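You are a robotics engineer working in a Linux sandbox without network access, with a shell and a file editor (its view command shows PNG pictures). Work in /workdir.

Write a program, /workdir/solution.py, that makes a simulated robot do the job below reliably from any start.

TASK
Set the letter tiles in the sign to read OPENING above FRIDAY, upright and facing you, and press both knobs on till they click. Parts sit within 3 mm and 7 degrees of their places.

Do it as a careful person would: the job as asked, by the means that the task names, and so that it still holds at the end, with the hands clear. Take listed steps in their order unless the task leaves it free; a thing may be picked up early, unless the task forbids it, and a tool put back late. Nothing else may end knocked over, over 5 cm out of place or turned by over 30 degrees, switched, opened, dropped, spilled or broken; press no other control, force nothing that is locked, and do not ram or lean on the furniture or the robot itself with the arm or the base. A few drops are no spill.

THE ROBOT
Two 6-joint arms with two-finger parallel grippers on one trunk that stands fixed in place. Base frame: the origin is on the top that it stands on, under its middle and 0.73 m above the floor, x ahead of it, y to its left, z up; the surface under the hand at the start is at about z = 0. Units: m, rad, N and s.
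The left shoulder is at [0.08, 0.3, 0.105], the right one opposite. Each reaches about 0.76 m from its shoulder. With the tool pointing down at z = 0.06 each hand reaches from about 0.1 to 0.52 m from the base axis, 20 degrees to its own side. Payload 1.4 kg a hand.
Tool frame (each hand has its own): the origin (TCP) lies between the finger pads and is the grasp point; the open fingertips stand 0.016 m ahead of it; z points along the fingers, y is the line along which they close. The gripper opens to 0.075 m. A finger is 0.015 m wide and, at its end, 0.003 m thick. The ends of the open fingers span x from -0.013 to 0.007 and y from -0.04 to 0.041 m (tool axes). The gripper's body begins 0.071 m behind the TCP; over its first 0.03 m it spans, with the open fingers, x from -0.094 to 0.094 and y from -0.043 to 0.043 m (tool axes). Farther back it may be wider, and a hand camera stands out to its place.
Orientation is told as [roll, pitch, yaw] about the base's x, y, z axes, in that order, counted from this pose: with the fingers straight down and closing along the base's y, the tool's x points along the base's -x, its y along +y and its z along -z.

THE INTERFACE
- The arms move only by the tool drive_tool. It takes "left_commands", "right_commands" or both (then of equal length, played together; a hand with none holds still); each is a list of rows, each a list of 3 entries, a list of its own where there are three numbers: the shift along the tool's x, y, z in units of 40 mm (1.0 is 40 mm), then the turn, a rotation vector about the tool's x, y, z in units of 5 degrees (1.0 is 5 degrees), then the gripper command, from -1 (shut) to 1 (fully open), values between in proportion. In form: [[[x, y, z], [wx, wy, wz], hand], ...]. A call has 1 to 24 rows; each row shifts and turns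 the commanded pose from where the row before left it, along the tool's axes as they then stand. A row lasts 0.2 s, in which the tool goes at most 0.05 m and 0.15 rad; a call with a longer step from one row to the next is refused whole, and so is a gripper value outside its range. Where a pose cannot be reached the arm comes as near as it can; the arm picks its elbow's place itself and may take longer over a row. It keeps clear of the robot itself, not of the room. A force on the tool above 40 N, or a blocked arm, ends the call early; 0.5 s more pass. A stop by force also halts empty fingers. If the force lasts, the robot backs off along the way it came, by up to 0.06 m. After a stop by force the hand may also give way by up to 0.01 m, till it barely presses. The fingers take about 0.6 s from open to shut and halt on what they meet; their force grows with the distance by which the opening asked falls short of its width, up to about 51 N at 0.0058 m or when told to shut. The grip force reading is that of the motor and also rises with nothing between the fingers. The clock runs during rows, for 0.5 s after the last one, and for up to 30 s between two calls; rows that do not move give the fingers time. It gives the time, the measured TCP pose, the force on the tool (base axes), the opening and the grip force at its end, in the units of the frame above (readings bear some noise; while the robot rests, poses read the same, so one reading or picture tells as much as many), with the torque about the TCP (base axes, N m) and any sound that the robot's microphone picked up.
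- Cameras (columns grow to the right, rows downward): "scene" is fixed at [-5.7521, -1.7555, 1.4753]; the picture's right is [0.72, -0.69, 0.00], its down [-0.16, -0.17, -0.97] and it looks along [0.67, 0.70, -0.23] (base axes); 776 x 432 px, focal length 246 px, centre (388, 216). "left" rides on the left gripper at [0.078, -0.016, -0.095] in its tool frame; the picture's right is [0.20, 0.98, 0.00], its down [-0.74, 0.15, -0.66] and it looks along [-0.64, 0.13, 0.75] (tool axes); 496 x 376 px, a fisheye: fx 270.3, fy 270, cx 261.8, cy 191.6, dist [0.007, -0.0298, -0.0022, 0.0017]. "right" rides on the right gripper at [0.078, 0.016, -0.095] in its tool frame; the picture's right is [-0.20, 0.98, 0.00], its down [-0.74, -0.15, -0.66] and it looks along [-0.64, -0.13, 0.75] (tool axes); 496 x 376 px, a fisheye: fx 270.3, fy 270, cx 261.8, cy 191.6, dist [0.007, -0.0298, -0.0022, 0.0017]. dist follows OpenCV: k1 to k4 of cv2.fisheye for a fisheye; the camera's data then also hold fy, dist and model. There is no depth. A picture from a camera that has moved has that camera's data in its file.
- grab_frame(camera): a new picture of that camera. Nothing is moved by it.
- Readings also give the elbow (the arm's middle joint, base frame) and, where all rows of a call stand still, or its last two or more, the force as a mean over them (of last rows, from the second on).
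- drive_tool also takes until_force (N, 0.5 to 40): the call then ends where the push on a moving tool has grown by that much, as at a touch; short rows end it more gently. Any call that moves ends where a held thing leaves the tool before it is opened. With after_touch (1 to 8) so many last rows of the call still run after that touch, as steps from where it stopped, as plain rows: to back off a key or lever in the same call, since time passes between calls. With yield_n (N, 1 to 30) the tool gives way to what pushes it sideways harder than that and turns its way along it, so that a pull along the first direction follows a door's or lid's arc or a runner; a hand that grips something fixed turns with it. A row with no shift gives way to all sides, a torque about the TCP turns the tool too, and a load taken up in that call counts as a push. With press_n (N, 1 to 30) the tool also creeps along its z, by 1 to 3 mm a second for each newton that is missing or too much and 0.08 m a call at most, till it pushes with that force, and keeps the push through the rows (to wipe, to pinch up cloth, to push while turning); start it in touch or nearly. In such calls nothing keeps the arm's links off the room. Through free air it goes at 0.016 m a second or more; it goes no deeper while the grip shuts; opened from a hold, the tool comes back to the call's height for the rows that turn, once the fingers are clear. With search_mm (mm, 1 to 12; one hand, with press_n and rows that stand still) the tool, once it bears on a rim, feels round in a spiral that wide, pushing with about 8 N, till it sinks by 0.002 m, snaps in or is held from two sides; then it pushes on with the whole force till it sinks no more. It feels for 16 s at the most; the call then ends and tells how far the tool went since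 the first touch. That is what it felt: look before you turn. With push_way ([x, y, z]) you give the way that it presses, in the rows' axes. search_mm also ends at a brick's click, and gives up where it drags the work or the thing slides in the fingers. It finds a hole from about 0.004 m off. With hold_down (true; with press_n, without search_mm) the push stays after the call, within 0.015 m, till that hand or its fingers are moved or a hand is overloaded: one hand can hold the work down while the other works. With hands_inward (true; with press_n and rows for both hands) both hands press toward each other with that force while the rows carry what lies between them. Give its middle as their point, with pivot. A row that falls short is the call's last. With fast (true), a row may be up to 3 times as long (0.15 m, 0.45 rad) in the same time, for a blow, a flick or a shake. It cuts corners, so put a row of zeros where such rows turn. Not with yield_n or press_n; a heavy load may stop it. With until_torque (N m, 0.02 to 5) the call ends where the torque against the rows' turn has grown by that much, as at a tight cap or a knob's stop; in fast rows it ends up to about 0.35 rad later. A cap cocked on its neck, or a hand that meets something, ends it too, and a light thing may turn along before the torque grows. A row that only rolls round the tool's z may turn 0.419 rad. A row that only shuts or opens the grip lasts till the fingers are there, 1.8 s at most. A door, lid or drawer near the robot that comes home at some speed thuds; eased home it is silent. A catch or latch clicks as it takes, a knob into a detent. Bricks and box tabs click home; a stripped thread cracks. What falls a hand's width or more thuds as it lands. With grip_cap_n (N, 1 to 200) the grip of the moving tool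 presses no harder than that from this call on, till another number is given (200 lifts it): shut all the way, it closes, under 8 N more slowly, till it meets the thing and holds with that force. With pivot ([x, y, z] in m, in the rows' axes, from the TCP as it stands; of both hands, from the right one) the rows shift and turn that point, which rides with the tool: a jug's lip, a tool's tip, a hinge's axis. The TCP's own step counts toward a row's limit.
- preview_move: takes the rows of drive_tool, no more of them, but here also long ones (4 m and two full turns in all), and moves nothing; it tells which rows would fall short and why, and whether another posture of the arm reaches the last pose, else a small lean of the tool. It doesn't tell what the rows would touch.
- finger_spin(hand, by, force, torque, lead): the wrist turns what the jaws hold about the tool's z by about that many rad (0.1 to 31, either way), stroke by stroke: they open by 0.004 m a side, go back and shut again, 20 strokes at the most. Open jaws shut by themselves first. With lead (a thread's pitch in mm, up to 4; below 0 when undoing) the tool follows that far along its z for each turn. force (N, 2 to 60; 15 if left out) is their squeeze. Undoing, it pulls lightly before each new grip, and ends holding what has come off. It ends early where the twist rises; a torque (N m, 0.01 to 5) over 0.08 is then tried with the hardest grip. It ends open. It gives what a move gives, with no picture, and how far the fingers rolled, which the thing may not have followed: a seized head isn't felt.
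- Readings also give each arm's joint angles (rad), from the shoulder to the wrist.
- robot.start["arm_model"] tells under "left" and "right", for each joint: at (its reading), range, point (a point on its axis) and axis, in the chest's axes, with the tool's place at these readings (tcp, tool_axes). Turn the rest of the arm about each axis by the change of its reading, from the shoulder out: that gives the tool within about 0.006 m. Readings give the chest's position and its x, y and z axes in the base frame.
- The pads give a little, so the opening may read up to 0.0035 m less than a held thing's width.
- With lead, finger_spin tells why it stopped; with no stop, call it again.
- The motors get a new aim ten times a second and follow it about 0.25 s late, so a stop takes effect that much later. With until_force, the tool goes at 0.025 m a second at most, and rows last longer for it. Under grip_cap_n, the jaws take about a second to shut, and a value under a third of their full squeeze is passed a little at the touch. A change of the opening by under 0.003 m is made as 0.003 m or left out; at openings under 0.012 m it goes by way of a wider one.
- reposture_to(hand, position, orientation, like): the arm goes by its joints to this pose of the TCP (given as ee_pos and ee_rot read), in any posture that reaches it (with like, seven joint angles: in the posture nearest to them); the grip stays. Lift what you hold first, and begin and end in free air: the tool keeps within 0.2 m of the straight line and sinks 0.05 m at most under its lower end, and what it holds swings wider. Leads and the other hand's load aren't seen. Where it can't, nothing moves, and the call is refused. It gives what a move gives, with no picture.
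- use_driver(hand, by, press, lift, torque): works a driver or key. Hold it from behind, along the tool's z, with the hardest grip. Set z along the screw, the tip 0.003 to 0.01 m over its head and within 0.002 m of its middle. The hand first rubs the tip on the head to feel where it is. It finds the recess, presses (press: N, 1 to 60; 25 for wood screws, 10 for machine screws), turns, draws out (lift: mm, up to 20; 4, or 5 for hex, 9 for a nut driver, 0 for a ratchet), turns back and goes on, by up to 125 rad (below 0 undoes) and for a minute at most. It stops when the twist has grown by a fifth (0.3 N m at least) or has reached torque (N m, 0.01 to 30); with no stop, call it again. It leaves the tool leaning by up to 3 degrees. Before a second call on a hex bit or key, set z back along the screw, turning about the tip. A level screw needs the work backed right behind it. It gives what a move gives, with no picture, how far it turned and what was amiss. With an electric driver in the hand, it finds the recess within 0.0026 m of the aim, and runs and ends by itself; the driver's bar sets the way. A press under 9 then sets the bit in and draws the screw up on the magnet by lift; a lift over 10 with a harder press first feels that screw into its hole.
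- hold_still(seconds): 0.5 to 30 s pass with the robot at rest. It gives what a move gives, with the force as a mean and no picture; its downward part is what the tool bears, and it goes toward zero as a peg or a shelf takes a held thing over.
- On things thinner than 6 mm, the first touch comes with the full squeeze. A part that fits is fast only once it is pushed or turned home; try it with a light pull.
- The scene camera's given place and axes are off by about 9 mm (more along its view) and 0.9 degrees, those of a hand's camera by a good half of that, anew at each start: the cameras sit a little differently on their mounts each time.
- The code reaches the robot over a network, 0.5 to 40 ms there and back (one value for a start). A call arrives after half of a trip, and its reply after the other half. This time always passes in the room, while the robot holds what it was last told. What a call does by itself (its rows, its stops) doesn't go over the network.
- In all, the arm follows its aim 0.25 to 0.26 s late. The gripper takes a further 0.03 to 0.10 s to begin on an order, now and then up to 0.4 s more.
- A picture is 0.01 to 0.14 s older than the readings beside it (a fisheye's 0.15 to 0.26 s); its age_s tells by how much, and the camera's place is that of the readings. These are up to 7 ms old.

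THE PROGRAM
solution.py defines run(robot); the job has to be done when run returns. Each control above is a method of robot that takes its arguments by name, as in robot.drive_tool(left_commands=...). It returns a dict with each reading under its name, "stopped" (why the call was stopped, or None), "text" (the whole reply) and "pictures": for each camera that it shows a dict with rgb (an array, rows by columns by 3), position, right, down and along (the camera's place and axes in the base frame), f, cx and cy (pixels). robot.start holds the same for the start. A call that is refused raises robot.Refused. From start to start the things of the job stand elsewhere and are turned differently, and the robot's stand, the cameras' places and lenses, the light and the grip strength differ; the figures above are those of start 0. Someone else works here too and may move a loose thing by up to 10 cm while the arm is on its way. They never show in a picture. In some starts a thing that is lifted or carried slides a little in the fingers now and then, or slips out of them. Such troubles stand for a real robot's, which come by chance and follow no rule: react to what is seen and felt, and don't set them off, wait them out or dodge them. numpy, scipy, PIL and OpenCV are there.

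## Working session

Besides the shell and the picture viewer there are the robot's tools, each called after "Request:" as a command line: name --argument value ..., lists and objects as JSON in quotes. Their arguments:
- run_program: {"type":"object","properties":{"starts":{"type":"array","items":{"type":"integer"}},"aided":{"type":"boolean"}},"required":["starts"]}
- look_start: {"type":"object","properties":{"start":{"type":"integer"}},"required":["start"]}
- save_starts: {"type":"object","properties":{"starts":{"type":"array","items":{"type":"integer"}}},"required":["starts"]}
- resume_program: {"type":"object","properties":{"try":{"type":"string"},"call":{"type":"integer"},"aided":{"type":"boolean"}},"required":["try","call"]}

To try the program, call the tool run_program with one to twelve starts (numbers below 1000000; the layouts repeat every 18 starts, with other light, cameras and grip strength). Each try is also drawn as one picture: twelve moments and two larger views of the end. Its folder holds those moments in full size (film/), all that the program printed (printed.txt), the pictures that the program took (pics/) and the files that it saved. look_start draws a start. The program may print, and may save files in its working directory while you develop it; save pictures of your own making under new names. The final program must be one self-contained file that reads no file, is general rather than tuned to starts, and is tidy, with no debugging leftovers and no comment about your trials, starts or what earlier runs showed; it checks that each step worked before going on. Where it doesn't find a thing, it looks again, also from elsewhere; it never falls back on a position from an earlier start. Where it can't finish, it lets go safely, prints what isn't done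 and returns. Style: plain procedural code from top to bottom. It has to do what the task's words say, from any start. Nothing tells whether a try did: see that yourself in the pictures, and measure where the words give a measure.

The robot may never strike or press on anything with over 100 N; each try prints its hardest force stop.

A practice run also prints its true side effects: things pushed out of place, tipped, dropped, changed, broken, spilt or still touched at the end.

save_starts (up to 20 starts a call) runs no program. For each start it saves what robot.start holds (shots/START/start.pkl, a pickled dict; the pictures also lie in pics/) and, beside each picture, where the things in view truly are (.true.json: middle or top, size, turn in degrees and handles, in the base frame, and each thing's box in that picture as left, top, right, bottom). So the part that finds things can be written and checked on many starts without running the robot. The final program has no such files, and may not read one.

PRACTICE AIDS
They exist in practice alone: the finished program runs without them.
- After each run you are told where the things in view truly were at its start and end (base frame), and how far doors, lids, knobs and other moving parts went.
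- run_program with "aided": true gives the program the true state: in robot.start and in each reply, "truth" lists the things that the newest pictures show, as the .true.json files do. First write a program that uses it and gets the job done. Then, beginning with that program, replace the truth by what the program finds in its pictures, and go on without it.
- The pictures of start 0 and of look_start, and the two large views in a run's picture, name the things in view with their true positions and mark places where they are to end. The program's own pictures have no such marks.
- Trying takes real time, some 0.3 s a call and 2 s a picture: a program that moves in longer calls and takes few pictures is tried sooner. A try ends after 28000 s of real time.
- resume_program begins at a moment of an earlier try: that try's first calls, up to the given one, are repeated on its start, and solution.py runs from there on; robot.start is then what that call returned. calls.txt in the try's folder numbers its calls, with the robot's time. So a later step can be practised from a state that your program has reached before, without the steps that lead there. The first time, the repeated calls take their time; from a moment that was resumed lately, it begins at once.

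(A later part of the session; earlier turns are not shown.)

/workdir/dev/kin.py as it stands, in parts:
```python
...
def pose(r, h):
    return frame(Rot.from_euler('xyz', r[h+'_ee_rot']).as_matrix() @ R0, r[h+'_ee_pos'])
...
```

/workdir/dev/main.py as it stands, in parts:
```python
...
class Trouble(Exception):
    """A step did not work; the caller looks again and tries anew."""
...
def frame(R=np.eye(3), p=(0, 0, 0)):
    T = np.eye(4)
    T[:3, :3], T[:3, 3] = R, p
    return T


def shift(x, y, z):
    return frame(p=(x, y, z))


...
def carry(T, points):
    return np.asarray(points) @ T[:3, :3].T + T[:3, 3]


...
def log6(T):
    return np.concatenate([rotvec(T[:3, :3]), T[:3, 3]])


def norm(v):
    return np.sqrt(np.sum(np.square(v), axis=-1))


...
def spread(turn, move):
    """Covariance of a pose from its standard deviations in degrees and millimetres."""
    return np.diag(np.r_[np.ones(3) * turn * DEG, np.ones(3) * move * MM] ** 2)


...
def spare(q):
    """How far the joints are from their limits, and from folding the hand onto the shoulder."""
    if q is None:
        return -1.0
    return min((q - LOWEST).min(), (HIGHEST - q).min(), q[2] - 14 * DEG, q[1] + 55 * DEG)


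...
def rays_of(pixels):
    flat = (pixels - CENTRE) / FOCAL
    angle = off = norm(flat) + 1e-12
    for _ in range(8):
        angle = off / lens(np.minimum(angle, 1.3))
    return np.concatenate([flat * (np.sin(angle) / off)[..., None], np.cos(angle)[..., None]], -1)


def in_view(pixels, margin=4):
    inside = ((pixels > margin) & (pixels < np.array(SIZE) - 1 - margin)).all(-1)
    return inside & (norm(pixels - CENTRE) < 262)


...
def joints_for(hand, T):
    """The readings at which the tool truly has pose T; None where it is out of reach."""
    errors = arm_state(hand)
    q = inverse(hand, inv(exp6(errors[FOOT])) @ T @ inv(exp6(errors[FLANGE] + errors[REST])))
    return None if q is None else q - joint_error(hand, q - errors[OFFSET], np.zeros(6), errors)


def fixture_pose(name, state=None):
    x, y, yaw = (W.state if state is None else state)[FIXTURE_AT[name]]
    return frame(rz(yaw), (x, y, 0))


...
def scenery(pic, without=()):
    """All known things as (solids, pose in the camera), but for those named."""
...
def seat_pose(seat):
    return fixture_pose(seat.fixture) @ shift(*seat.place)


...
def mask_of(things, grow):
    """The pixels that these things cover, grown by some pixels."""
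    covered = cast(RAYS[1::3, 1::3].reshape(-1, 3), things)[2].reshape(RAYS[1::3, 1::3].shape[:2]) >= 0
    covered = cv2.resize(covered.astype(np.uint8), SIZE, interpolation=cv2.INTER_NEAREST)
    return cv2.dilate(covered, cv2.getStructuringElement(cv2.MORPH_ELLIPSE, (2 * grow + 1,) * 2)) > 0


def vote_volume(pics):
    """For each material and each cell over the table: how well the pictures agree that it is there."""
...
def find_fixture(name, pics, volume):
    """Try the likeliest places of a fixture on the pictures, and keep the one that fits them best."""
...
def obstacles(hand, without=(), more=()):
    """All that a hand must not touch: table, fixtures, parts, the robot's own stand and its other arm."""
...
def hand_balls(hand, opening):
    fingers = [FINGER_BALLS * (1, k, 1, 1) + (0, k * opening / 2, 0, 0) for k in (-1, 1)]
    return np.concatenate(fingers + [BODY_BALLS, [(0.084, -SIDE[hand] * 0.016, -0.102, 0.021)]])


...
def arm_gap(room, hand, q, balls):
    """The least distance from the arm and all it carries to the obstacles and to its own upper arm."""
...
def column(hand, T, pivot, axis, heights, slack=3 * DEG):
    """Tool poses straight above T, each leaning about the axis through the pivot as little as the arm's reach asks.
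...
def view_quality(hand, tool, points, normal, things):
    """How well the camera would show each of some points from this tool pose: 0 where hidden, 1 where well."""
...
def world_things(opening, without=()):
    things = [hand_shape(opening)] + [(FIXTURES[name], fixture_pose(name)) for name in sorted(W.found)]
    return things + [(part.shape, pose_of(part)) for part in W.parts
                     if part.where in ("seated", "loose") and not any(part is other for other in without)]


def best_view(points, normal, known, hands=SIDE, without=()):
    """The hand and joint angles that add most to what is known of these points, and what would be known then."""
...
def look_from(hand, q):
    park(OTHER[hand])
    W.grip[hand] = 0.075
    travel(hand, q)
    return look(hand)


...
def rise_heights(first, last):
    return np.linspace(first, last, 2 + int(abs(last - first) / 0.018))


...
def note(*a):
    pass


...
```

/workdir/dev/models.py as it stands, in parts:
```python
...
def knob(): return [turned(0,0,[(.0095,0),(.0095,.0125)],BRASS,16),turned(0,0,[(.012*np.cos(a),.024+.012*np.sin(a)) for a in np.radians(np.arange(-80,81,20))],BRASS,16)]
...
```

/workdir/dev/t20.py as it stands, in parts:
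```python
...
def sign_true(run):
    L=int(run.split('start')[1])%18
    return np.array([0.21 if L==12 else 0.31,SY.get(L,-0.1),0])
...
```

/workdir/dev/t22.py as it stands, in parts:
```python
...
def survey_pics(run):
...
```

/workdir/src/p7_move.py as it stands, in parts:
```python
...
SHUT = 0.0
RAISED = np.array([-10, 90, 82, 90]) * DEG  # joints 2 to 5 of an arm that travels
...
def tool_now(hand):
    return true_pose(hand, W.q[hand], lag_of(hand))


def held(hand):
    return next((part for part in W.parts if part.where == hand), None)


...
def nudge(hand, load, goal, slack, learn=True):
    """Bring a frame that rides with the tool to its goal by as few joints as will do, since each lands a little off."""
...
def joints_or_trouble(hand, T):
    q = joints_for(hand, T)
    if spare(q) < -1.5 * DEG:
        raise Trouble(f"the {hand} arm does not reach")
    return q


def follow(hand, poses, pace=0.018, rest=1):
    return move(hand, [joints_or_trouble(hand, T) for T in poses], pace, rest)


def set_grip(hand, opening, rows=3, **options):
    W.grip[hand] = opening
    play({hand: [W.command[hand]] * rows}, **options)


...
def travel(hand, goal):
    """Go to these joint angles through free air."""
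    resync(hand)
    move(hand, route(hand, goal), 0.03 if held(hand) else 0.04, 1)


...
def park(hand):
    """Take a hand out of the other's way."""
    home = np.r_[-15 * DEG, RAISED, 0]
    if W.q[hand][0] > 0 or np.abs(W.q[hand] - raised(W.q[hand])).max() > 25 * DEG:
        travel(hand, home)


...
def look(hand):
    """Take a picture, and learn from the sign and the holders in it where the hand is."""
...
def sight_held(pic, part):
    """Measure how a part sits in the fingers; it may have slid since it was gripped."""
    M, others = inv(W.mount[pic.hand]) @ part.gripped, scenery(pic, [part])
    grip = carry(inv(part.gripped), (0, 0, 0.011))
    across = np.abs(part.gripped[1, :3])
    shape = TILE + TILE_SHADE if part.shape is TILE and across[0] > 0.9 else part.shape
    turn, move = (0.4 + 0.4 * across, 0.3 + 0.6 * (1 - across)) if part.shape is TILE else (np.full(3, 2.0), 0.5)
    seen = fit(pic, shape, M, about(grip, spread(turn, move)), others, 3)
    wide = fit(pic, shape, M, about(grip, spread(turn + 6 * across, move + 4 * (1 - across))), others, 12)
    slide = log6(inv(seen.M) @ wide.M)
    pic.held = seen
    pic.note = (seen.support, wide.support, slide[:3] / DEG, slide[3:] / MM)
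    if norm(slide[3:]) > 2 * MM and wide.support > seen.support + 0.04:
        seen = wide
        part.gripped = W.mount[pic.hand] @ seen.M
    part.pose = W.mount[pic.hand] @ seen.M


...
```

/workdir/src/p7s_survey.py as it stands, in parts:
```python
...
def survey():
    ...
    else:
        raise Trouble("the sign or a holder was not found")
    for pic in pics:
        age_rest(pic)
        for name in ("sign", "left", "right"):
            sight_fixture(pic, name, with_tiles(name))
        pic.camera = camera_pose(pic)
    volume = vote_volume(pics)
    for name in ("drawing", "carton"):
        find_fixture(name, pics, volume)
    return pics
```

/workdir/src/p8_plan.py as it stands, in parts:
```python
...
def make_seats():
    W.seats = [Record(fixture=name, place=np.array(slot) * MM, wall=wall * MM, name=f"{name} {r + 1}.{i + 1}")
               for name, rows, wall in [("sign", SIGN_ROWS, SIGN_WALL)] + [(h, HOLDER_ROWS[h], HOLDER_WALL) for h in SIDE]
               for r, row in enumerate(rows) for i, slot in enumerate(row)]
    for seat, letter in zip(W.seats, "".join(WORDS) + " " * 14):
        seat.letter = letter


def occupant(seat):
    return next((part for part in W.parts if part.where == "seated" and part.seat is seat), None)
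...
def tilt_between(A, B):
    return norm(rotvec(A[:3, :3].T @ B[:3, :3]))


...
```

View /tmp/v.png

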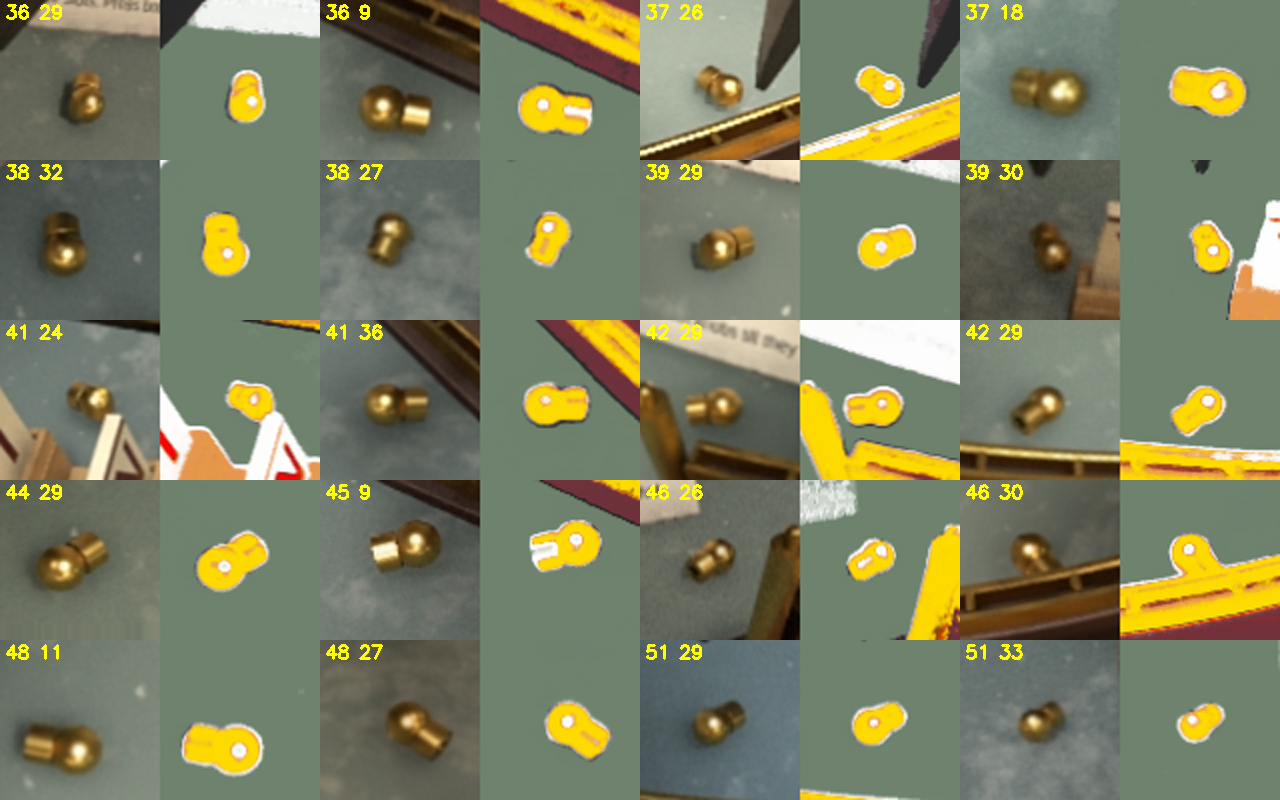

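```bash
cd /workdir; cat > src/p7t_loose.py <<'E'
# ---------------------------------------------------------------- loose parts

TABLE_POINTS = np.array([(x, y, 0.0) for x in np.arange(0.13, 0.58, 0.025) for y in np.arange(-0.775, 0.78, 0.025)
                         if 0.11 < math.hypot(x - 0.06, abs(y) - 0.3) < 0.52])


def floor_at(point):
    """The height of the table, or of the sign's base, under a point."""
    local = carry(inv(fixture_pose("sign")), point)
    return 12 * MM * (abs(local[0]) < 0.05 and abs(local[1]) < 0.205)


def resting_poses(shape, point):
    """The ways in which a part may rest on a level surface, with its middle over this point."""
    at = shift(point[0], point[1], floor_at(point))
    turns = [at @ frame(rz(yaw)) for yaw in np.arange(8) * 45 * DEG]
    if shape is KNOB:
        return [T @ frame(ry(84 * DEG), (0.004, 0, BALL_RADIUS)) for T in turns] + [at @ shift(0, 0, COLLAR_END)]
    return [T @ frame(ry(90 * DEG) @ rz(flip), (-TILE_TALL / 2, 0, TILE_THICK / 2)) for T in turns[:4] for flip in (0, math.pi)]


def strays(pic, part):
    """Places where the picture shows a patch like this part that nothing known explains."""
    known = [thing for thing in scenery(pic, [part, "sign"])]
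    known.append(([piece for piece in FIXTURES["sign"] if piece.material == BRASS], inv(pic.camera) @ fixture_pose("sign")))
    kinds, areas = ([BRASS], (120, 1300)) if part.shape is KNOB else ([CREAM, INK, BROWN, WOOD], (500, 5000))
    mask = np.uint8((pic.chance[..., kinds].sum(-1) > 0.5) & in_view(PIXELS) & ~mask_of(known, 3))
    _, _, stats, middles = cv2.connectedComponentsWithStats(cv2.morphologyEx(mask, cv2.MORPH_OPEN, np.ones((4, 4))))
    eye, places = pic.camera[:3, 3], []
    for area, way in zip(stats[1:, 4], rays_of(middles[1:]) @ pic.camera[:3, :3].T):
        point = eye - way * (eye[2] - 0.012) / min(way[2], -0.01)
        point = eye + (point - eye) * (1 - floor_at(point) / (eye[2] - 0.012))
        distance = norm(point - eye)
        if distance < 0.5 and areas[0] < area * (distance / FOCAL[0] / MM) ** 2 < areas[1] and norm(TABLE_POINTS - point).min() < 0.08:
            places.append(point)
    return places


def fit_loose(pic, part, pose, turn, move, reach):
    """Fit a part that is thought to lie at this pose; turn and move are the doubts about and along the base's axes."""
    axes = np.kron(np.eye(2), pose[:3, :3])
    seen = fit(pic, part.shape, inv(pic.camera) @ pose, axes.T @ spread(np.array(turn), np.array(move)) @ axes,
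               scenery(pic, [part]), reach)
    seen.pose = pic.camera @ seen.M
    seen.merit = seen.support * (0.5 + seen.good) * min(1, seen.count / 20) - 0.004 * seen.strain
    return seen


def sight_loose(pic, part, radius=0.16):
    """Find a part in the picture within some distance of where it last was. Tells whether it is there."""
    trials = []
    for point in strays(pic, part):
        if norm(point - part.pose[:3, 3]) < radius:
            trials += [fit_loose(pic, part, pose, (2, 2, 25), (7, 7, 4), 8) for pose in resting_poses(part.shape, point)]
    best = max(trials, key=lambda seen: seen.merit, default=None)
    note("loose", part.name, len(trials), *([best.merit, best.support, best.good, best.count, best.strain, best.pose[:3, 3] / MM, best.pose[:3, 2]] if best else []))
    if best is None or best.merit < 0.4:
        return False
    part.pose, part.where = best.pose, "loose"
    return True


def search(part, pics=()):
    """Look over the table till a part is found, first about the place where it last was."""
    points = np.array([point + (floor_at(point) + 0.012) * UP for point in TABLE_POINTS])
    apart = norm(points[:, None] - points)
    chance = (0.02 + np.exp(-(norm(points - part.pose[:3, 3]) / 0.15) ** 2)) * (0.1 + on_table(points))
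    room = obstacles("left", [part])
    chance *= [gap(room, shift(*point), np.array([(0, 0, 0, 0.008)])) > 0 for point in points]
    known, pics = np.zeros(len(points)), list(pics)
    for _ in range(12):
        while pics:
            pic = pics.pop()
            if sight_loose(pic, part, math.inf):
                return
            tool = pic.camera @ inv(W.mount[pic.hand])
            known = np.maximum(known, view_quality(pic.hand, tool, points, UP, world_things(pic.opening, [part])))
        unseen = chance * (1 - 2 * known).clip(0.001, None)
        near = apart[np.argmax((apart < 0.1) @ unseen)] < 0.12
        hand, q, _ = best_view(points[near & (chance > 0)], UP, np.minimum(1, 2 * known[near & (chance > 0)]), without=[part])
        chance[near] *= 0.3
        if hand:
            pics.append(look_from(hand, q))
    raise Trouble(f"{part.name} is not found")


def on_table(points):
    """How sure it is that there is table under each point and around it."""
    cells = np.round((points[:, :2] - (GRID_X[0], GRID_Y[0])) / CELL).astype(int)
    return W.table[cells[:, 0], cells[:, 1]]


E
python3 - <<'E'
import re
p='/workdir/src/p7s_survey.py'; s=open(p).read()
s=s.replace("""    for name in ("drawing", "carton"):
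        find_fixture(name, pics, volume)
    return pics""","""    for name in ("drawing", "carton"):
        find_fixture(name, pics, volume)
    W.table = gaussian_filter(np.float32(volume[TABLE, 0] > 0.1), 2)
    return pics""")
open(p,'w').write(s)
E
cat > dev/t23.py <<'E'
from t22 import *
main.note=lambda *a: LOG.append(a)
for s in eval(sys.argv[1]):
    P,K=survey_pics(f'014_start{s}'); LOG=[]; t=time.time()
    k=Record(name='knob',shape=KNOB,where='lost',pose=np.eye(4)); W.parts.append(k)
    print(s,[(t['centre'],t['yaw']) for t in K])
    for p in P:
        for pt in strays(p,k):
            tr=sorted([fit_loose(p,k,pose,(2,2,25),(7,7,4),8) for pose in resting_poses(KNOB,pt)],key=lambda v:-v.merit); b=tr[0]
            alt=[v.merit for v in tr if v.pose[:3,2]@b.pose[:3,2]<0.8]
            d=min(norm(b.pose[:2,3]-np.array(t['centre'][:2])) for t in K)
            print('  ',p.n,'TRUE ' if d<0.03 else 'false',(b.pose[:3,3]*1000).round(),f'yaw {np.degrees(np.arctan2(b.pose[1,2],b.pose[0,2])):.0f} el {np.degrees(np.arcsin(b.pose[2,2])):.0f} d {norm(b.M[:3,3]):.2f} merit {b.merit:.2f} alt {alt[0]:.2f} good {b.good:.2f} n {b.count}')
    print(time.time()-t)
E
cd dev; python3 t23.py "(36,41,46,52)"
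```

```text
36 [([0.464, 0.139, 0.012], -102.0), ([0.225, -0.204, 0.012], -161.0)]
   6 TRUE  [ 206. -203.   12.] yaw 110 el 6 d 0.30 merit 0.55 alt 0.30 good 0.92 n 62
   9 TRUE  [ 206. -204.   13.] yaw 107 el 6 d 0.29 merit 0.49 alt 0.28 good 0.87 n 71
   11 TRUE  [439. 136.  14.] yaw 172 el 6 d 0.44 merit 0.48 alt 0.27 good 1.00 n 33
   12 TRUE  [ 205. -204.   14.] yaw 109 el 6 d 0.29 merit 0.64 alt 0.32 good 0.93 n 58
   15 TRUE  [ 206. -204.   13.] yaw 110 el 6 d 0.29 merit 0.64 alt 0.40 good 0.93 n 80
   17 TRUE  [436. 137.  15.] yaw 173 el 6 d 0.43 merit 0.48 alt 0.31 good 0.88 n 33
   20 false [434. 138.  16.] yaw 170 el 6 d 0.45 merit 0.54 alt 0.28 good 1.00 n 28
   23 TRUE  [ 205. -198.   15.] yaw 107 el 6 d 0.45 merit 0.65 alt 0.42 good 1.00 n 32
   23 TRUE  [436. 137.  15.] yaw 166 el 6 d 0.42 merit 0.56 alt 0.27 good 1.00 n 35
   24 false [ 278. -804.   13.] yaw 154 el 6 d 0.48 merit 0.20 alt 0.15 good 0.59 n 37
   24 false [ 202. -807.   12.] yaw 153 el 6 d 0.47 merit 0.24 alt 0.18 good 0.68 n 40
   26 TRUE  [436. 138.  15.] yaw 170 el 6 d 0.38 merit 0.52 alt 0.25 good 1.00 n 42
   26 TRUE  [ 205. -199.   15.] yaw 108 el 6 d 0.49 merit 0.65 alt 0.51 good 1.00 n 30
   29 TRUE  [440. 138.  13.] yaw 169 el 6 d 0.39 merit 0.46 alt 0.32 good 0.98 n 41
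5.54535174369812
41 [([0.375, -0.611, 0.012], -100.0), ([0.223, -0.024, 0.012], -122.0)]
   9 TRUE  [213. -22.  14.] yaw 148 el 6 d 0.36 merit 0.50 alt 0.39 good 0.86 n 57
   12 TRUE  [ 355. -606.   14.] yaw 162 el 6 d 0.49 merit 0.52 alt 0.33 good 1.00 n 36
   12 TRUE  [213. -22.  15.] yaw 148 el 6 d 0.37 merit 0.59 alt 0.40 good 0.91 n 53
   14 TRUE  [213. -20.  13.] yaw 148 el 6 d 0.38 merit 0.63 alt 0.50 good 1.00 n 43
   15 TRUE  [ 355. -607.   14.] yaw 168 el 6 d 0.46 merit 0.60 alt 0.41 good 1.00 n 33
   17 TRUE  [213. -20.  13.] yaw 149 el 6 d 0.37 merit 0.66 alt 0.39 good 1.00 n 49
   20 TRUE  [212. -19.  15.] yaw 149 el 6 d 0.37 merit 0.59 alt 0.43 good 1.00 n 43
   21 TRUE  [ 371. -611.   13.] yaw 43 el 6 d 0.46 merit 0.56 alt 0.52 good 0.88 n 24
   23 TRUE  [213. -21.  13.] yaw 149 el 6 d 0.33 merit 0.60 alt 0.39 good 1.00 n 55
   24 TRUE  [ 359. -612.   12.] yaw 173 el 6 d 0.40 merit 0.57 alt 0.39 good 1.00 n 38
   26 TRUE  [213. -22.  12.] yaw 148 el 6 d 0.35 merit 0.61 alt 0.46 good 1.00 n 52
   27 TRUE  [ 358. -611.   13.] yaw 172 el 6 d 0.41 merit 0.58 alt 0.43 good 1.00 n 40
   30 TRUE  [ 358. -608.   13.] yaw 158 el 6 d 0.46 merit 0.50 alt 0.43 good 0.94 n 35
   33 TRUE  [214. -22.  14.] yaw 150 el 6 d 0.34 merit 0.53 alt 0.34 good 0.89 n 70
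   36 TRUE  [213. -22.  13.] yaw 151 el 6 d 0.33 merit 0.46 alt 0.29 good 0.97 n 67
5.631501913070679
46 [([0.429, 0.025, 0.012], 14.0), ([0.398, -0.255, 0.012], 114.0)]
   11 TRUE  [427.  29.  16.] yaw -74 el 6 d 0.47 merit 0.55 alt 0.40 good 0.94 n 33
   14 TRUE  [432.  24.  14.] yaw -73 el 5 d 0.45 merit 0.66 alt 0.44 good 1.00 n 36
   17 TRUE  [428.  27.  16.] yaw -75 el 6 d 0.45 merit 0.62 alt 0.45 good 1.00 n 32
   18 false [ 225. -735.   10.] yaw 137 el 6 d 0.50 merit 0.18 alt 0.17 good 0.51 n 35
   20 TRUE  [426.  26.  16.] yaw -75 el 6 d 0.46 merit 0.65 alt 0.47 good 1.00 n 35
   21 false [ 269. -744.   13.] yaw 175 el 6 d 0.49 merit 0.32 alt 0.18 good 0.77 n 39
   24 false [ 406. -755.   11.] yaw -19 el 6 d 0.50 merit 0.10 alt 0.07 good 0.36 n 36
   24 false [ 296. -760.   12.] yaw 175 el 6 d 0.46 merit 0.08 alt 0.06 good 0.35 n 40
   24 false [ 281. -756.   11.] yaw 149 el 6 d 0.45 merit 0.08 alt 0.06 good 0.31 n 35
   24 false [ 238. -759.   11.] yaw 170 el 6 d 0.44 merit 0.09 alt 0.06 good 0.35 n 40
   24 false [ 220. -751.   11.] yaw 98 el 6 d 0.43 merit 0.13 alt 0.12 good 0.39 n 33
   26 TRUE  [432.  24.  14.] yaw -74 el 6 d 0.40 merit 0.64 alt 0.49 good 1.00 n 41
   27 false [ 343. -743.   12.] yaw 159 el 6 d 0.49 merit 0.24 alt 0.15 good 0.69 n 39
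   27 false [ 308. -744.   11.] yaw 157 el 6 d 0.49 merit 0.21 alt 0.21 good 0.69 n 39
   27 false [ 248. -744.   12.] yaw 19 el 6 d 0.48 merit 0.29 alt 0.28 good 0.70 n 40
   29 TRUE  [430.  27.  16.] yaw -77 el 6 d 0.43 merit 0.66 alt 0.41 good 1.00 n 35
   30 TRUE  [ 404. -250.   13.] yaw 26 el 6 d 0.34 merit 0.65 alt 0.54 good 1.00 n 37
   30 TRUE  [432.  21.  12.] yaw -77 el 6 d 0.46 merit 0.55 alt 0.42 good 1.00 n 38
   33 TRUE  [429.  21.  14.] yaw -81 el 6 d 0.43 merit 0.57 alt 0.39 good 0.97 n 33
7.5672571659088135
52 [([0.344, 0.497, 0.012], -140.0), ([0.313, 0.008, 0.024], -5.0)]
   5 TRUE  [333. 496.  14.] yaw 130 el 6 d 0.37 merit 0.56 alt 0.37 good 0.96 n 56
   6 TRUE  [295.  -9.  34.] yaw -56 el 90 d 0.39 merit 0.25 alt 0.23 good 0.92 n 26
   8 TRUE  [334. 495.  14.] yaw 131 el 6 d 0.36 merit 0.59 alt 0.37 good 0.95 n 56
   9 TRUE  [302.  -4.  25.] yaw -95 el 6 d 0.39 merit 0.39 alt 0.29 good 0.93 n 41
   11 TRUE  [334. 496.  13.] yaw 127 el 6 d 0.38 merit 0.60 alt 0.38 good 0.95 n 37
   12 TRUE  [302.  -4.  25.] yaw -94 el 6 d 0.41 merit 0.34 alt 0.22 good 0.92 n 38
   14 TRUE  [333. 495.  14.] yaw 126 el 6 d 0.40 merit 0.62 alt 0.38 good 0.95 n 44
   14 TRUE  [301.  -0.  27.] yaw -95 el 6 d 0.39 merit 0.51 alt 0.30 good 0.98 n 42
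   17 TRUE  [301.  -1.  27.] yaw -96 el 6 d 0.40 merit 0.48 alt 0.27 good 1.00 n 41
   20 TRUE  [300.  -1.  27.] yaw -98 el 6 d 0.40 merit 0.30 alt 0.26 good 0.76 n 33
   23 TRUE  [303.  -2.  24.] yaw -93 el 6 d 0.36 merit 0.33 alt 0.25 good 0.78 n 58
   26 TRUE  [304.  -4.  22.] yaw -95 el 6 d 0.36 merit 0.48 alt 0.36 good 0.93 n 54
   26 TRUE  [302.  -2.  26.] yaw -96 el 6 d 0.35 merit 0.47 alt 0.29 good 0.94 n 54
   29 TRUE  [333. 494.  15.] yaw 131 el 6 d 0.37 merit 0.59 alt 0.31 good 0.96 n 49
   30 false [ 408. -621.   11.] yaw 2 el 6 d 0.47 merit 0.07 alt 0.06 good 0.26 n 39
   30 false [ 373. -622.   11.] yaw -178 el 6 d 0.46 merit 0.07 alt 0.06 good 0.23 n 40
   32 TRUE  [334. 496.  14.] yaw 134 el 6 d 0.33 merit 0.44 alt 0.35 good 0.97 n 59
   33 TRUE  [302.  -3.  24.] yaw -97 el 6 d 0.35 merit 0.44 alt 0.28 good 0.96 n 48
   35 TRUE  [334. 497.  13.] yaw 128 el 6 d 0.34 merit 0.57 alt 0.32 good 1.00 n 59
   36 TRUE  [302.  -3.  24.] yaw -94 el 6 d 0.36 merit 0.39 alt 0.30 good 0.89 n 55
7.692176818847656
```

```bash
cd /workdir; python3 - <<'E'
p='/workdir/src/p7t_loose.py'; s=open(p).read()
a=s.index('def sight_loose'); b=s.index('def on_table')
s=s[:a]+'''def sight_loose(pics, part, radius=0.16):
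    """Find a part in some pictures, within a radius of where it last was. Tells whether it is there."""
    others = [other.pose[:3, 3] for other in W.parts if other.where == "loose" and other is not part and other.shape is part.shape]
    places = [(norm(point - pic.camera[:3, 3]), pic, point) for pic in pics for point in strays(pic, part)
              if norm(point - part.pose[:3, 3]) < radius and all(norm(point - other) > 0.025 for other in others)]
    trials = [fit_loose(pic, part, pose, (2, 2, 25), (7, 7, 4), 8)
              for _, pic, point in sorted(places, key=lambda place: place[0])[:8] for pose in resting_poses(part.shape, point)]
    best = max(trials, key=lambda seen: seen.merit, default=None)
    note("loose", part.name, len(trials), *([best.merit, best.support, best.good, best.count, best.strain, best.pose[:3, 3] / MM, best.pose[:3, 2]] if best else []))
    if best is None or best.merit < 0.3 or best.good < 0.65:
        return False
    part.pose, part.where = best.pose, "loose"
    return True


def search(part, pics=()):
    """Look over the table till a part is found, first about the place where it last was."""
    points = np.array([point + (floor_at(point) + 0.012) * UP for point in TABLE_POINTS])
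    apart, room = norm(points[:, None] - points), obstacles("left", [part])
    chance = (0.02 + np.exp(-(norm(points - part.pose[:3, 3]) / 0.15) ** 2)) * (0.1 + on_table(points))
    chance *= [gap(room, shift(*point), np.array([(0, 0, 0, 0.008)])) > 0 for point in points]
    known = np.zeros(len(points))
    for _ in range(12):
        if sight_loose(pics, part, math.inf):
            return
        for pic in pics:
            tool = pic.camera @ inv(W.mount[pic.hand])
            known = np.maximum(known, 2 * view_quality(pic.hand, tool, points, UP, world_things(pic.opening, [part]))).clip(0, 0.99)
        near = (apart[np.argmax((apart < 0.1) @ (chance * (1 - known)))] < 0.12) & (chance > 0)
        hand, q, _ = best_view(points[near], UP, known[near], without=[part])
        chance[near] *= 0.3
        pics = [look_from(hand, q)] if hand else []
    raise Trouble(f"{part.name} is not found")


'''+s[b:]
s=s.replace("< areas[1] and norm(TABLE_POINTS - point).min() < 0.08:","< areas[1] and norm(TABLE_POINTS - point * (1, 1, 0)).min() < 0.08:")
open(p,'w').write(s)
p='/workdir/src/p7_move.py'; s=open(p).read()
s=s.replace("(np.full(3, 2.0), 0.5)","(np.full(3, 3.0), 0.4 + 1.2 * (1 - across))")
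open(p,'w').write(s)
p='/workdir/src/p8_plan.py'; s=open(p).read()
s=s.replace("""        seat.letter = letter
""","""        seat.letter = letter
    W.posts = [Record(fixture="sign", place=np.array(top) * MM + COLLAR_END * UP, name=f"the {side} post")
               for top, side in zip(POSTS, SIDE)]
""")
open(p,'w').write(s)
E
cat > src/p9k_knobs.py <<'E'
# ---------------------------------------------------------------- knobs

PEG = 12 * MM
FINGER_TIPS = np.array([(x, k, 0.0) for x in (-5.5, 5.9) for k in (-1, 1)])


def level_grip(point, height, heading, pitch, lean, opening):
    """The tool's pose for gripping a thing about a point at some height over the table, as deep as the table lets it."""
    R = rz(heading) @ rx(lean * DEG) @ ry(-pitch * DEG) @ DOWN
    drop = -(FINGER_TIPS * (MM, opening / 2 + 2.6 * MM, 0) + (2 * MM, 0, 0)) @ R[2]
    depth = min(11 * MM, (height - 1 * MM - drop.max()) / -R[2, 2])
    return frame(R, point) @ shift(2 * MM, 0, depth - 16 * MM), depth


def knob_grip(pose, grip):
    """A grip is (quarter turns from the knob's axis, pitch, lean, play): even quarters take the ball, odd ones both ends.

    Gives the tool's pose, the opening, and how far the fingers reach past the knob's middle.
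    """
    quarter, pitch, lean, play = grip
    standing = pose[2, 2] > 0.7
    along = pose[:3, 0] if standing else pose[:3, 2]
    by_ends = quarter % 2 and not standing
    opening = 2 * BALL_RADIUS + 12 * MM * by_ends + play * MM
    T, depth = level_grip(carry(pose, (0, 0, -6 * MM * by_ends)), BALL_RADIUS + 12 * MM * standing,
                          math.atan2(along[1], along[0]) + quarter * math.pi / 2, pitch, lean, opening)
    return T, opening, depth


def hold_cost(hand, room, T, balls, rise=0.05):
    """How awkward it is to bring the tool down to this pose; inf if it can't be done."""
    if spare(joints_for(hand, T)) < 4 * DEG:
        return math.inf
    poses = column(hand, T, T[:3, 3], T[:3, 1], [0.004, 0.018, 0.034, rise])
    if len(poses) < 4 or tilt_between(T, poses[1]) > 5 * DEG:
        return math.inf
    joints = [joints_for(hand, pose) for pose in poses]
    clear = min(arm_gap(room, hand, q, balls) + 0.2 * (pose[2, 3] - T[2, 3]) for q, pose in zip(joints, poses))
    return math.inf if clear < -4 * MM else (max(0, 5.5 - clear / MM) ** 2 * 0.08 + 0.03 * max(0, 12 - spare(joints[0]) / DEG)
                                             + 0.01 * tilt_between(T, poses[-1]) / DEG)


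def post_hold(hand, post, grip):
    """The best pose for a knob on this post when the tool is at this pose in the knob's frame, and its cost."""
    room, balls = obstacles(hand, [part for part in W.parts if part.where == "loose"]), hand_balls(hand, 0.04)
    trials = []
    for yaw in np.arange(24) * 15 * DEG:
        K = seat_pose(post) @ frame(rz(yaw))
        T = K @ grip
        q = joints_for(hand, T)
        if spare(q) > 5 * DEG and spare(joints_for(hand, shift(0, 0, 0.035) @ T)) > 3 * DEG:
            clear = arm_gap(room, hand, q, balls * (1, 1, 1, 1) * (balls[:, 2:3] < -0.02) + (0, 0, -0.03, 0) * (balls[:, 2:3] >= -0.02))
            cost = 0.1 * max(0, 15 - clear / MM) + 0.03 * max(0, 15 - spare(q) / DEG) + 0.2 * abs(q[5]) + 0.2 * abs(q[4] - math.pi / 2)
            trials.append((cost if clear > 5 * MM else math.inf, K))
    return min(trials, key=lambda trial: trial[0], default=(math.inf, None))


def knob_picks(knob, pose, grips):
    """The ways to pick up a knob at this pose, the best first, as (cost, hand, grip)."""
    picks = []
    for hand in SIDE:
        room = obstacles(hand, [knob])
        for grip in grips:
            T, opening, depth = knob_grip(pose, grip)
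            if depth > 4.5 * MM:
                cost = hold_cost(hand, room, T, hand_balls(hand, opening))
                picks.append((cost + 0.02 * abs(grip[2]) + 0.05 * (14 - grip[3]) + 0.3 * (grip[0] % 2) + 0.1 * max(0, 8 - depth / MM), hand, grip))
    return sorted((pick for pick in picks if pick[0] < math.inf), key=lambda pick: pick[0])


def turning_grips(pose):
    """Grips from which a knob can be turned upright over a post."""
    if pose[2, 2] > 0.7:
        return [(quarter / 3, pitch, 0, 14) for quarter in range(12) for pitch in (0, 20)]
    return [(quarter, pitch, lean, 14) for quarter, pitch in ((0, -36), (2, 34)) for lean in (0, -10, 10)]


def best_mounting(knob, pose, posts):
    """The cheapest way from this pose straight onto one of the posts: cost, hand, grip and post."""
    trials = []
    for cost, hand, grip in knob_picks(knob, pose, turning_grips(pose))[:6]:
        for post in posts:
            key = (hand, post.name, grip, pose[2, 2] > 0.7)
            if key not in W.costs:
                W.costs[key] = post_hold(hand, post, inv(pose) @ knob_grip(pose, grip)[0])[0]
            trials.append((cost + W.costs[key] + 1.0 * (grip[1] > 30), hand, grip, post))
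    return min(trials, key=lambda trial: trial[0], default=(math.inf, None, None, None))


def free_spots(part, count=14):
    """Places on the table, well apart, with the most room around them."""
    room, ball = obstacles("left", [part]), np.array([(0, 0, 0.05, 0.0)])
    room = Record(**{name: values[[1, 2] + list(range(8, len(values)))] for name, values in vars(room).items()})
    points = TABLE_POINTS[(on_table(TABLE_POINTS) > 0.8) & (np.hypot(TABLE_POINTS[:, 0] - 0.06, np.abs(TABLE_POINTS[:, 1]) - 0.3) < 0.42)]
    off = np.abs((points[None] - room.middles[:, None]) @ room.axes) - room.halves[:, None]
    clear, spots = norm(off.clip(0, None)).min(0), []
    for k in np.argsort(-clear):
        if clear[k] > 0.035 and all(norm(points[k] - spot) > 0.06 for spot in spots):
            spots.append(points[k])
    return spots[:count]


def best_shift(knob, posts):
    """The cheapest way to lay a knob down elsewhere so that it can go on a post from there: cost, hand, grip, new pose."""
    grips = [(quarter, pitch, lean, play) for quarter in range(4) for pitch in (0, -18, 18, -36, 36)
             for lean in (0, -10, 10, -20, 20) for play in (14, 7)]
    picks = knob_picks(knob, knob.pose, grips)
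    picks = [pick for hand in SIDE for pick in [pick for pick in picks if pick[1] == hand][:5]]
    stances = [pose for spot in free_spots(knob) for pose in resting_poses(KNOB, spot) if (pose[2, 2] > 0.7) == (knob.pose[2, 2] > 0.7)]
    onward = [min(best_mounting(knob, pose, posts)[0], 6 + 10 * min(norm(pose[:3, 3] - seat_pose(post)[:3, 3]) for post in posts))
              for pose in stances]
    best, rooms = (math.inf, None, None, None), {hand: obstacles(hand, [knob]) for hand in SIDE}
    for k in np.argsort(onward):
        for cost, hand, grip in picks:
            if cost + onward[k] < best[0]:
                T, opening, _ = knob_grip(stances[k], grip)
                cost += onward[k] + hold_cost(hand, rooms[hand], T, hand_balls(hand, opening + 0.004))
                best = min(best, (cost, hand, grip, stances[k]), key=lambda trial: trial[0])
    return best


def pick_knob(hand, knob, grip):
    """Take a loose knob, looking at it again on the way down."""
    def grip_poses(heights):
        T = knob_grip(knob.pose, grip)[0]
        poses = column(hand, T, T[:3, 3], T[:3, 1], heights, 1 * DEG)
        if not poses:
            raise Trouble(f"the {hand} arm does not reach {knob.name}")
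        return poses

    def check(radius):
        before = knob.pose
        pic = look(hand)
        if not sight_loose([pic], knob):
            knob.where = "lost"
            raise Trouble(f"{knob.name} is not where it was")
        if knob.pose[2, 2] > 0.7:
            knob.pose[:3, :3] = before[:3, :3] if before[2, 2] > 0.7 else np.eye(3)
        if norm(knob.pose[:3, 3] - before[:3, 3]) > radius or knob.pose[:3, 2] @ before[:3, 2] < math.cos(15 * DEG):
            raise Trouble(f"{knob.name} lies otherwise than thought")

    park(OTHER[hand])
    W.grip[hand] = opening = knob_grip(knob.pose, grip)[1]
    travel(hand, joints_or_trouble(hand, grip_poses(rise_heights(0, 0.06))[-1]))
    check(0.015)
    follow(hand, grip_poses(rise_heights(0.024, 0.045))[::-1])
    check(0.008)
    slack = np.array([3 * DEG, 3 * DEG, 2 * DEG, 2 * MM, 1 * MM, 1 * MM])
    if abs((inv(grip_poses([0.024])[0]) @ tool_now(hand))[1, 3]) > (grip[3] / 2 - 3) * MM:
        nudge(hand, np.eye(4), grip_poses([0.024])[0], slack)
    follow(hand, grip_poses([0.002, 0.012])[::-1], 0.008)
    for _ in range(3):
        off = log6(inv(grip_poses([0])[0]) @ tool_now(hand))
        note("pick knob", off[:3] / DEG, off[3:] / MM)
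        if (np.abs(off) < 1.7 * slack).all():
            break
        nudge(hand, np.eye(4), grip_poses([0])[0], slack, False)
    set_grip(hand, SHUT)
    note("gripped", W.opening[hand] / MM)
    if abs(W.opening[hand] + 1.5 * MM - opening + grip[3] * MM) > 3.5 * MM:
        set_grip(hand, opening)
        raise Trouble(f"{knob.name} is not gripped")
    knob.pose = inv(tool_now(hand)) @ knob.pose
    knob.pose[1, 3] = 0 if abs(knob.pose[1, 2]) < 0.7 else math.copysign(6 * MM, knob.pose[1, 2])
    knob.gripped, knob.where = knob.pose, hand
    T = tool_now(hand)
    follow(hand, column(hand, T, T[:3, 3], T[:3, 1], rise_heights(0.012, 0.06), 0))
    pic = look(hand)
    note("held", log6(inv(knob.gripped) @ knob.pose)[:3] / DEG, knob.pose[:3, 3] / MM, pic.held.good, pic.held.count, *pic.note)


def lay_down(hand, part, pose):
    """Put what the hand holds down on the table at this pose."""
    def poses_at(heights):
        T = pose @ inv(part.pose)
        poses = column(hand, T, T[:3, 3], T[:3, 1], heights, 0)
        if not poses:
            raise Trouble(f"the {hand} arm does not reach the table")
        return poses

    travel(hand, joints_or_trouble(hand, poses_at(rise_heights(0, 0.05))[-1]))
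    look(hand)
    follow(hand, poses_at(rise_heights(0.008, 0.035))[::-1])
    for depth in (0.002, 0.006):
        nudge(hand, np.eye(4), poses_at([-depth])[0], GRIP_SLACK, False)
        height = (tool_now(hand) @ part.pose)[2, 3] - pose[2, 3]
        note("laid", height / MM)
        if height > 2 * MM - depth:
            break
    part.pose, part.where = tool_now(hand) @ part.pose, "loose"
    set_grip(hand, W.opening[hand] + 12 * MM, 3)
    T = tool_now(hand)
    follow(hand, column(hand, T, T[:3, 3], T[:3, 1], rise_heights(0.012, 0.06), 0))
    if not sight_loose([look(hand)], part):
        part.where = "lost"


E
cat > dev/t24.py <<'E'
from t22 import *
main.note=lambda *a: None
for s in eval(sys.argv[1]):
    P,K=survey_pics(f'014_start{s}'); t0=time.time(); W.costs={}; W.q={h:np.r_[-15*DEG,RAISED,0] for h in SIDE}
    W.table=gaussian_filter(np.float32(vote_volume(P)[TABLE,0]>0.1),2)
    off=fixture_pose('sign')[:3,3]-__import__('t20').sign_true(f'014_start{s}')
    ks=[Record(name='knob',shape=KNOB,where='loose',pose=frame(rz((t['yaw']-90)*DEG)@ry(84*DEG),np.array(t['centre'])+off)@shift(0,0,0.006)) for t in K]
    W.parts+=ks
    if len(sys.argv)>2:
        for p,seat in zip(W.parts,W.seats[:13]): p.seat=seat
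    print(s,len(free_spots(ks[0])))
    for k in ks:
        m=best_mounting(k,k.pose,W.posts); print('  ',k.pose[:3,3],round(m[0],2),m[1:3],m[3] and m[3].name,end=' | ')
        b=best_shift(k,W.posts); print(round(b[0],2),b[1:3],b[3] is not None and b[3][:3,3],round(time.time()-t0))
    print('  ',{k[:3]:round(v,2) for k,v in W.costs.items() if k[2][2]==0})
E
cd dev; (python3 t24.py "(36,37,38,39,41,42)" > /tmp/a.txt 2>&1 & python3 t24.py "(44,45,46,48,51,52)" > /tmp/b.txt 2>&1; wait); cat /tmp/a.txt /tmp/b.txt
```

```text
36 14
   [ 0.4  0.1  0.0] 1.54 ('left', (2, 34, 0, 14)) the left post | 0.18 ('left', (2, 0, 0, 14)) [ 0.3  0.3  0.0] 2
   [ 0.2 -0.2  0.0] 0.16 ('right', (0, -36, 0, 14)) the right post | 0.03 ('right', (0, 0, 0, 14)) [ 0.1 -0.5  0.0] 3
   {('left', 'the left post', (2, 34, 0, 14)): np.float64(0.47), ('left', 'the right post', (2, 34, 0, 14)): inf, ('left', 'the left post', (0, -36, 0, 14)): np.float64(0.18), ('left', 'the right post', (0, -36, 0, 14)): inf, ('right', 'the left post', (0, -36, 0, 14)): np.float64(0.03), ('right', 'the right post', (0, -36, 0, 14)): np.float64(0.03), ('right', 'the left post', (2, 34, 0, 14)): np.float64(0.45), ('right', 'the right post', (2, 34, 0, 14)): np.float64(0.4)}
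37 14
   [ 0.4  0.0  0.0] 1.42 ('right', (2, 34, 0, 14)) the right post | 0.02 ('left', (2, 18, 0, 14)) [ 0.2  0.6  0.0] 2
   [ 0.2 -0.4  0.0] 0.02 ('right', (0, -36, 0, 14)) the left post | 0.02 ('right', (0, -18, 0, 14)) [ 0.1 -0.5  0.0] 3
   {('left', 'the left post', (2, 34, 0, 14)): np.float64(0.43), ('left', 'the right post', (2, 34, 0, 14)): np.float64(0.68), ('right', 'the left post', (2, 34, 0, 14)): np.float64(0.73), ('right', 'the right post', (2, 34, 0, 14)): np.float64(0.41), ('left', 'the left post', (0, -36, 0, 14)): np.float64(0.05), ('left', 'the right post', (0, -36, 0, 14)): np.float64(0.02), ('right', 'the left post', (0, -36, 0, 14)): np.float64(0.02), ('right', 'the right post', (0, -36, 0, 14)): np.float64(0.05)}
38 14
   [ 0.3  0.4  0.0] 2.66 ('left', (2, 34, 0, 14)) the left post | 0.01 ('left', (2, -18, 0, 14)) [ 0.1 -0.1  0.0] 2
   [ 0.5 -0.4  0.0] inf (None, None) None | 0.01 ('right', (0, 18, 0, 14)) [ 0.1 -0.2  0.0] 3
   {('left', 'the left post', (2, 34, 0, 14)): np.float64(0.46), ('left', 'the right post', (2, 34, 0, 14)): inf, ('right', 'the left post', (0, -36, 0, 14)): np.float64(0.05), ('right', 'the right post', (0, -36, 0, 14)): np.float64(0.01), ('left', 'the left post', (0, -36, 0, 14)): np.float64(0.03), ('left', 'the right post', (0, -36, 0, 14)): inf, ('right', 'the left post', (2, 34, 0, 14)): np.float64(0.53), ('right', 'the right post', (2, 34, 0, 14)): np.float64(0.47)}
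39 14
   [ 0.4  0.2  0.0] 1.46 ('left', (2, 34, 0, 14)) the left post | 0.03 ('left', (2, 36, 0, 14)) [ 0.1 -0.2  0.0] 2
   [ 0.4 -0.4  0.0] inf (None, None) None | 0.02 ('right', (2, 0, 0, 14)) [ 0.1 -0.7  0.0] 3
   {('left', 'the left post', (2, 34, 0, 14)): np.float64(0.45), ('left', 'the right post', (2, 34, 0, 14)): inf, ('left', 'the left post', (0, -36, 0, 14)): np.float64(0.05), ('left', 'the right post', (0, -36, 0, 14)): inf, ('right', 'the left post', (0, -36, 0, 14)): np.float64(0.02), ('right', 'the right post', (0, -36, 0, 14)): np.float64(0.03), ('right', 'the left post', (2, 34, 0, 14)): np.float64(0.52), ('right', 'the right post', (2, 34, 0, 14)): np.float64(0.39)}
41 14
   [ 0.4 -0.6  0.0] 1.45 ('right', (2, 34, 0, 14)) the right post | 0.02 ('right', (2, 0, 0, 14)) [ 0.1 -0.7  0.0] 2
   [ 0.2 -0.0  0.0] 0.02 ('right', (0, -36, 0, 14)) the right post | 0.02 ('right', (0, 0, 0, 14)) [ 0.1 -0.7  0.0] 3
   {('right', 'the left post', (2, 34, 0, 14)): np.float64(0.53), ('right', 'the right post', (2, 34, 0, 14)): np.float64(0.45), ('right', 'the left post', (0, -36, 0, 14)): np.float64(0.03), ('right', 'the right post', (0, -36, 0, 14)): np.float64(0.02), ('left', 'the left post', (0, -36, 0, 14)): np.float64(0.14), ('left', 'the right post', (0, -36, 0, 14)): inf, ('left', 'the left post', (2, 34, 0, 14)): np.float64(0.46), ('left', 'the right post', (2, 34, 0, 14)): inf}
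42 14
   [ 0.4  0.4  0.0] 1.51 ('left', (2, 34, 0, 14)) the left post | 0.02 ('left', (0, 0, 0, 14)) [ 0.1 -0.1  0.0] 2
   [ 0.4  0.2  0.0] inf (None, None) None | 0.02 ('left', (0, 0, 0, 14)) [ 0.1 -0.1  0.0] 4
   {('left', 'the left post', (2, 34, 0, 14)): np.float64(0.4), ('left', 'the right post', (2, 34, 0, 14)): np.float64(0.46), ('right', 'the left post', (0, -36, 0, 14)): inf, ('right', 'the right post', (0, -36, 0, 14)): np.float64(0.03), ('right', 'the left post', (2, 34, 0, 14)): inf, ('right', 'the right post', (2, 34, 0, 14)): np.float64(0.47), ('left', 'the left post', (0, -36, 0, 14)): np.float64(0.02), ('left', 'the right post', (0, -36, 0, 14)): np.float64(0.02)}
44 14
   [ 0.3  0.3  0.0] 0.53 ('left', (0, -36, 0, 14)) the left post | 0.01 ('left', (2, 0, 0, 14)) [ 0.1 -0.1  0.0] 2
   [ 0.3 -0.6  0.0] inf (None, None) None | 0.04 ('right', (2, 0, 0, 14)) [ 0.1 -0.4  0.0] 3
   {('left', 'the left post', (2, 34, 0, 14)): np.float64(0.47), ('left', 'the right post', (2, 34, 0, 14)): inf, ('left', 'the left post', (0, -36, 0, 14)): np.float64(0.29), ('left', 'the right post', (0, -36, 0, 14)): inf, ('right', 'the left post', (0, -36, 0, 14)): np.float64(0.01), ('right', 'the right post', (0, -36, 0, 14)): np.float64(0.04), ('right', 'the left post', (2, 34, 0, 14)): np.float64(0.44), ('right', 'the right post', (2, 34, 0, 14)): np.float64(0.42)}
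45 14
   [ 0.2 -0.1  0.0] 4.66 ('right', (2, 34, 0, 14)) the right post | 0.0 ('right', (0, 0, 0, 14)) [ 0.1 -0.5  0.0] 2
   [ 0.4 -0.3  0.0] 5.73 ('right', (0, -36, 0, 14)) the left post | 0.86 ('right', (1, 0, 10, 14)) [ 0.1 -0.4  0.0] 4
   {('right', 'the left post', (2, 34, 0, 14)): np.float64(0.53), ('right', 'the right post', (2, 34, 0, 14)): np.float64(0.45), ('right', 'the left post', (0, -36, 0, 14)): np.float64(0.0), ('right', 'the right post', (0, -36, 0, 14)): np.float64(0.01), ('left', 'the left post', (0, -36, 0, 14)): np.float64(0.02), ('left', 'the right post', (0, -36, 0, 14)): inf, ('left', 'the left post', (2, 34, 0, 14)): np.float64(0.72), ('left', 'the right post', (2, 34, 0, 14)): inf}
46 14
   [ 0.4  0.0  0.0] 0.03 ('right', (0, -36, 0, 14)) the left post | 0.03 ('left', (0, 18, 0, 14)) [ 0.1  0.0  0.0] 2
   [ 0.4 -0.2  0.0] inf (None, None) None | 0.03 ('right', (0, 0, 0, 14)) [ 0.1  0.0  0.0] 3
   {('right', 'the left post', (0, -36, 0, 14)): np.float64(0.03), ('right', 'the right post', (0, -36, 0, 14)): np.float64(0.04), ('right', 'the left post', (2, 34, 0, 14)): np.float64(0.47), ('right', 'the right post', (2, 34, 0, 14)): np.float64(0.44), ('left', 'the left post', (0, -36, 0, 14)): np.float64(0.03), ('left', 'the right post', (0, -36, 0, 14)): inf, ('left', 'the left post', (2, 34, 0, 14)): np.float64(0.45), ('left', 'the right post', (2, 34, 0, 14)): inf}
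48 14
   [ 0.2  0.3  0.0] 0.02 ('left', (0, -36, 0, 14)) the left post | 0.02 ('left', (0, 0, 0, 14)) [ 0.3  0.4  0.0] 2
   [ 0.3 -0.4  0.0] 0.73 ('right', (0, -36, -10, 14)) the left post | 0.02 ('right', (0, 0, 0, 14)) [ 0.5 -0.3  0.0] 3
   {('left', 'the left post', (0, -36, 0, 14)): np.float64(0.02), ('left', 'the right post', (0, -36, 0, 14)): inf, ('right', 'the left post', (0, -36, 0, 14)): np.float64(0.02), ('right', 'the right post', (0, -36, 0, 14)): np.float64(0.38), ('right', 'the left post', (2, 34, 0, 14)): np.float64(0.41), ('right', 'the right post', (2, 34, 0, 14)): np.float64(0.42), ('left', 'the left post', (2, 34, 0, 14)): np.float64(0.42), ('left', 'the right post', (2, 34, 0, 14)): inf}
51 14
   [ 0.4  0.2  0.0] inf (None, None) None | 0.01 ('left', (2, 0, 0, 14)) [ 0.1  0.1  0.0] 2
   [ 0.5 -0.1  0.0] 1.41 ('left', (2, 34, 0, 14)) the left post | 0.02 ('left', (2, 36, 0, 14)) [ 0.1  0.1  0.0] 3
   {('right', 'the left post', (0, -36, 0, 14)): inf, ('right', 'the right post', (0, -36, 0, 14)): np.float64(0.03), ('right', 'the left post', (2, 34, 0, 14)): inf, ('right', 'the right post', (2, 34, 0, 14)): np.float64(0.47), ('left', 'the left post', (0, -36, 0, 14)): np.float64(0.02), ('left', 'the right post', (0, -36, 0, 14)): np.float64(0.01), ('left', 'the left post', (2, 34, 0, 14)): np.float64(0.41), ('left', 'the right post', (2, 34, 0, 14)): np.float64(0.5)}
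52 14
   [ 0.3  0.5  0.0] 0.0 ('left', (0, -36, 0, 14)) the right post | 0.0 ('left', (0, -18, 0, 14)) [ 0.1  0.6  0.0] 2
   [ 0.3 -0.0  0.0] inf (None, None) None | 0.93 ('right', (3, 0, 10, 14)) [ 0.2 -0.4  0.0] 3
   {('left', 'the left post', (0, -36, 0, 14)): np.float64(0.05), ('left', 'the right post', (0, -36, 0, 14)): np.float64(0.0), ('left', 'the left post', (2, 34, 0, 14)): np.float64(0.42), ('left', 'the right post', (2, 34, 0, 14)): np.float64(0.79), ('right', 'the left post', (0, -36, 0, 14)): np.float64(0.02), ('right', 'the right post', (0, -36, 0, 14)): np.float64(0.05), ('right', 'the left post', (2, 34, 0, 14)): np.float64(0.66), ('right', 'the right post', (2, 34, 0, 14)): np.float64(0.43)}
```

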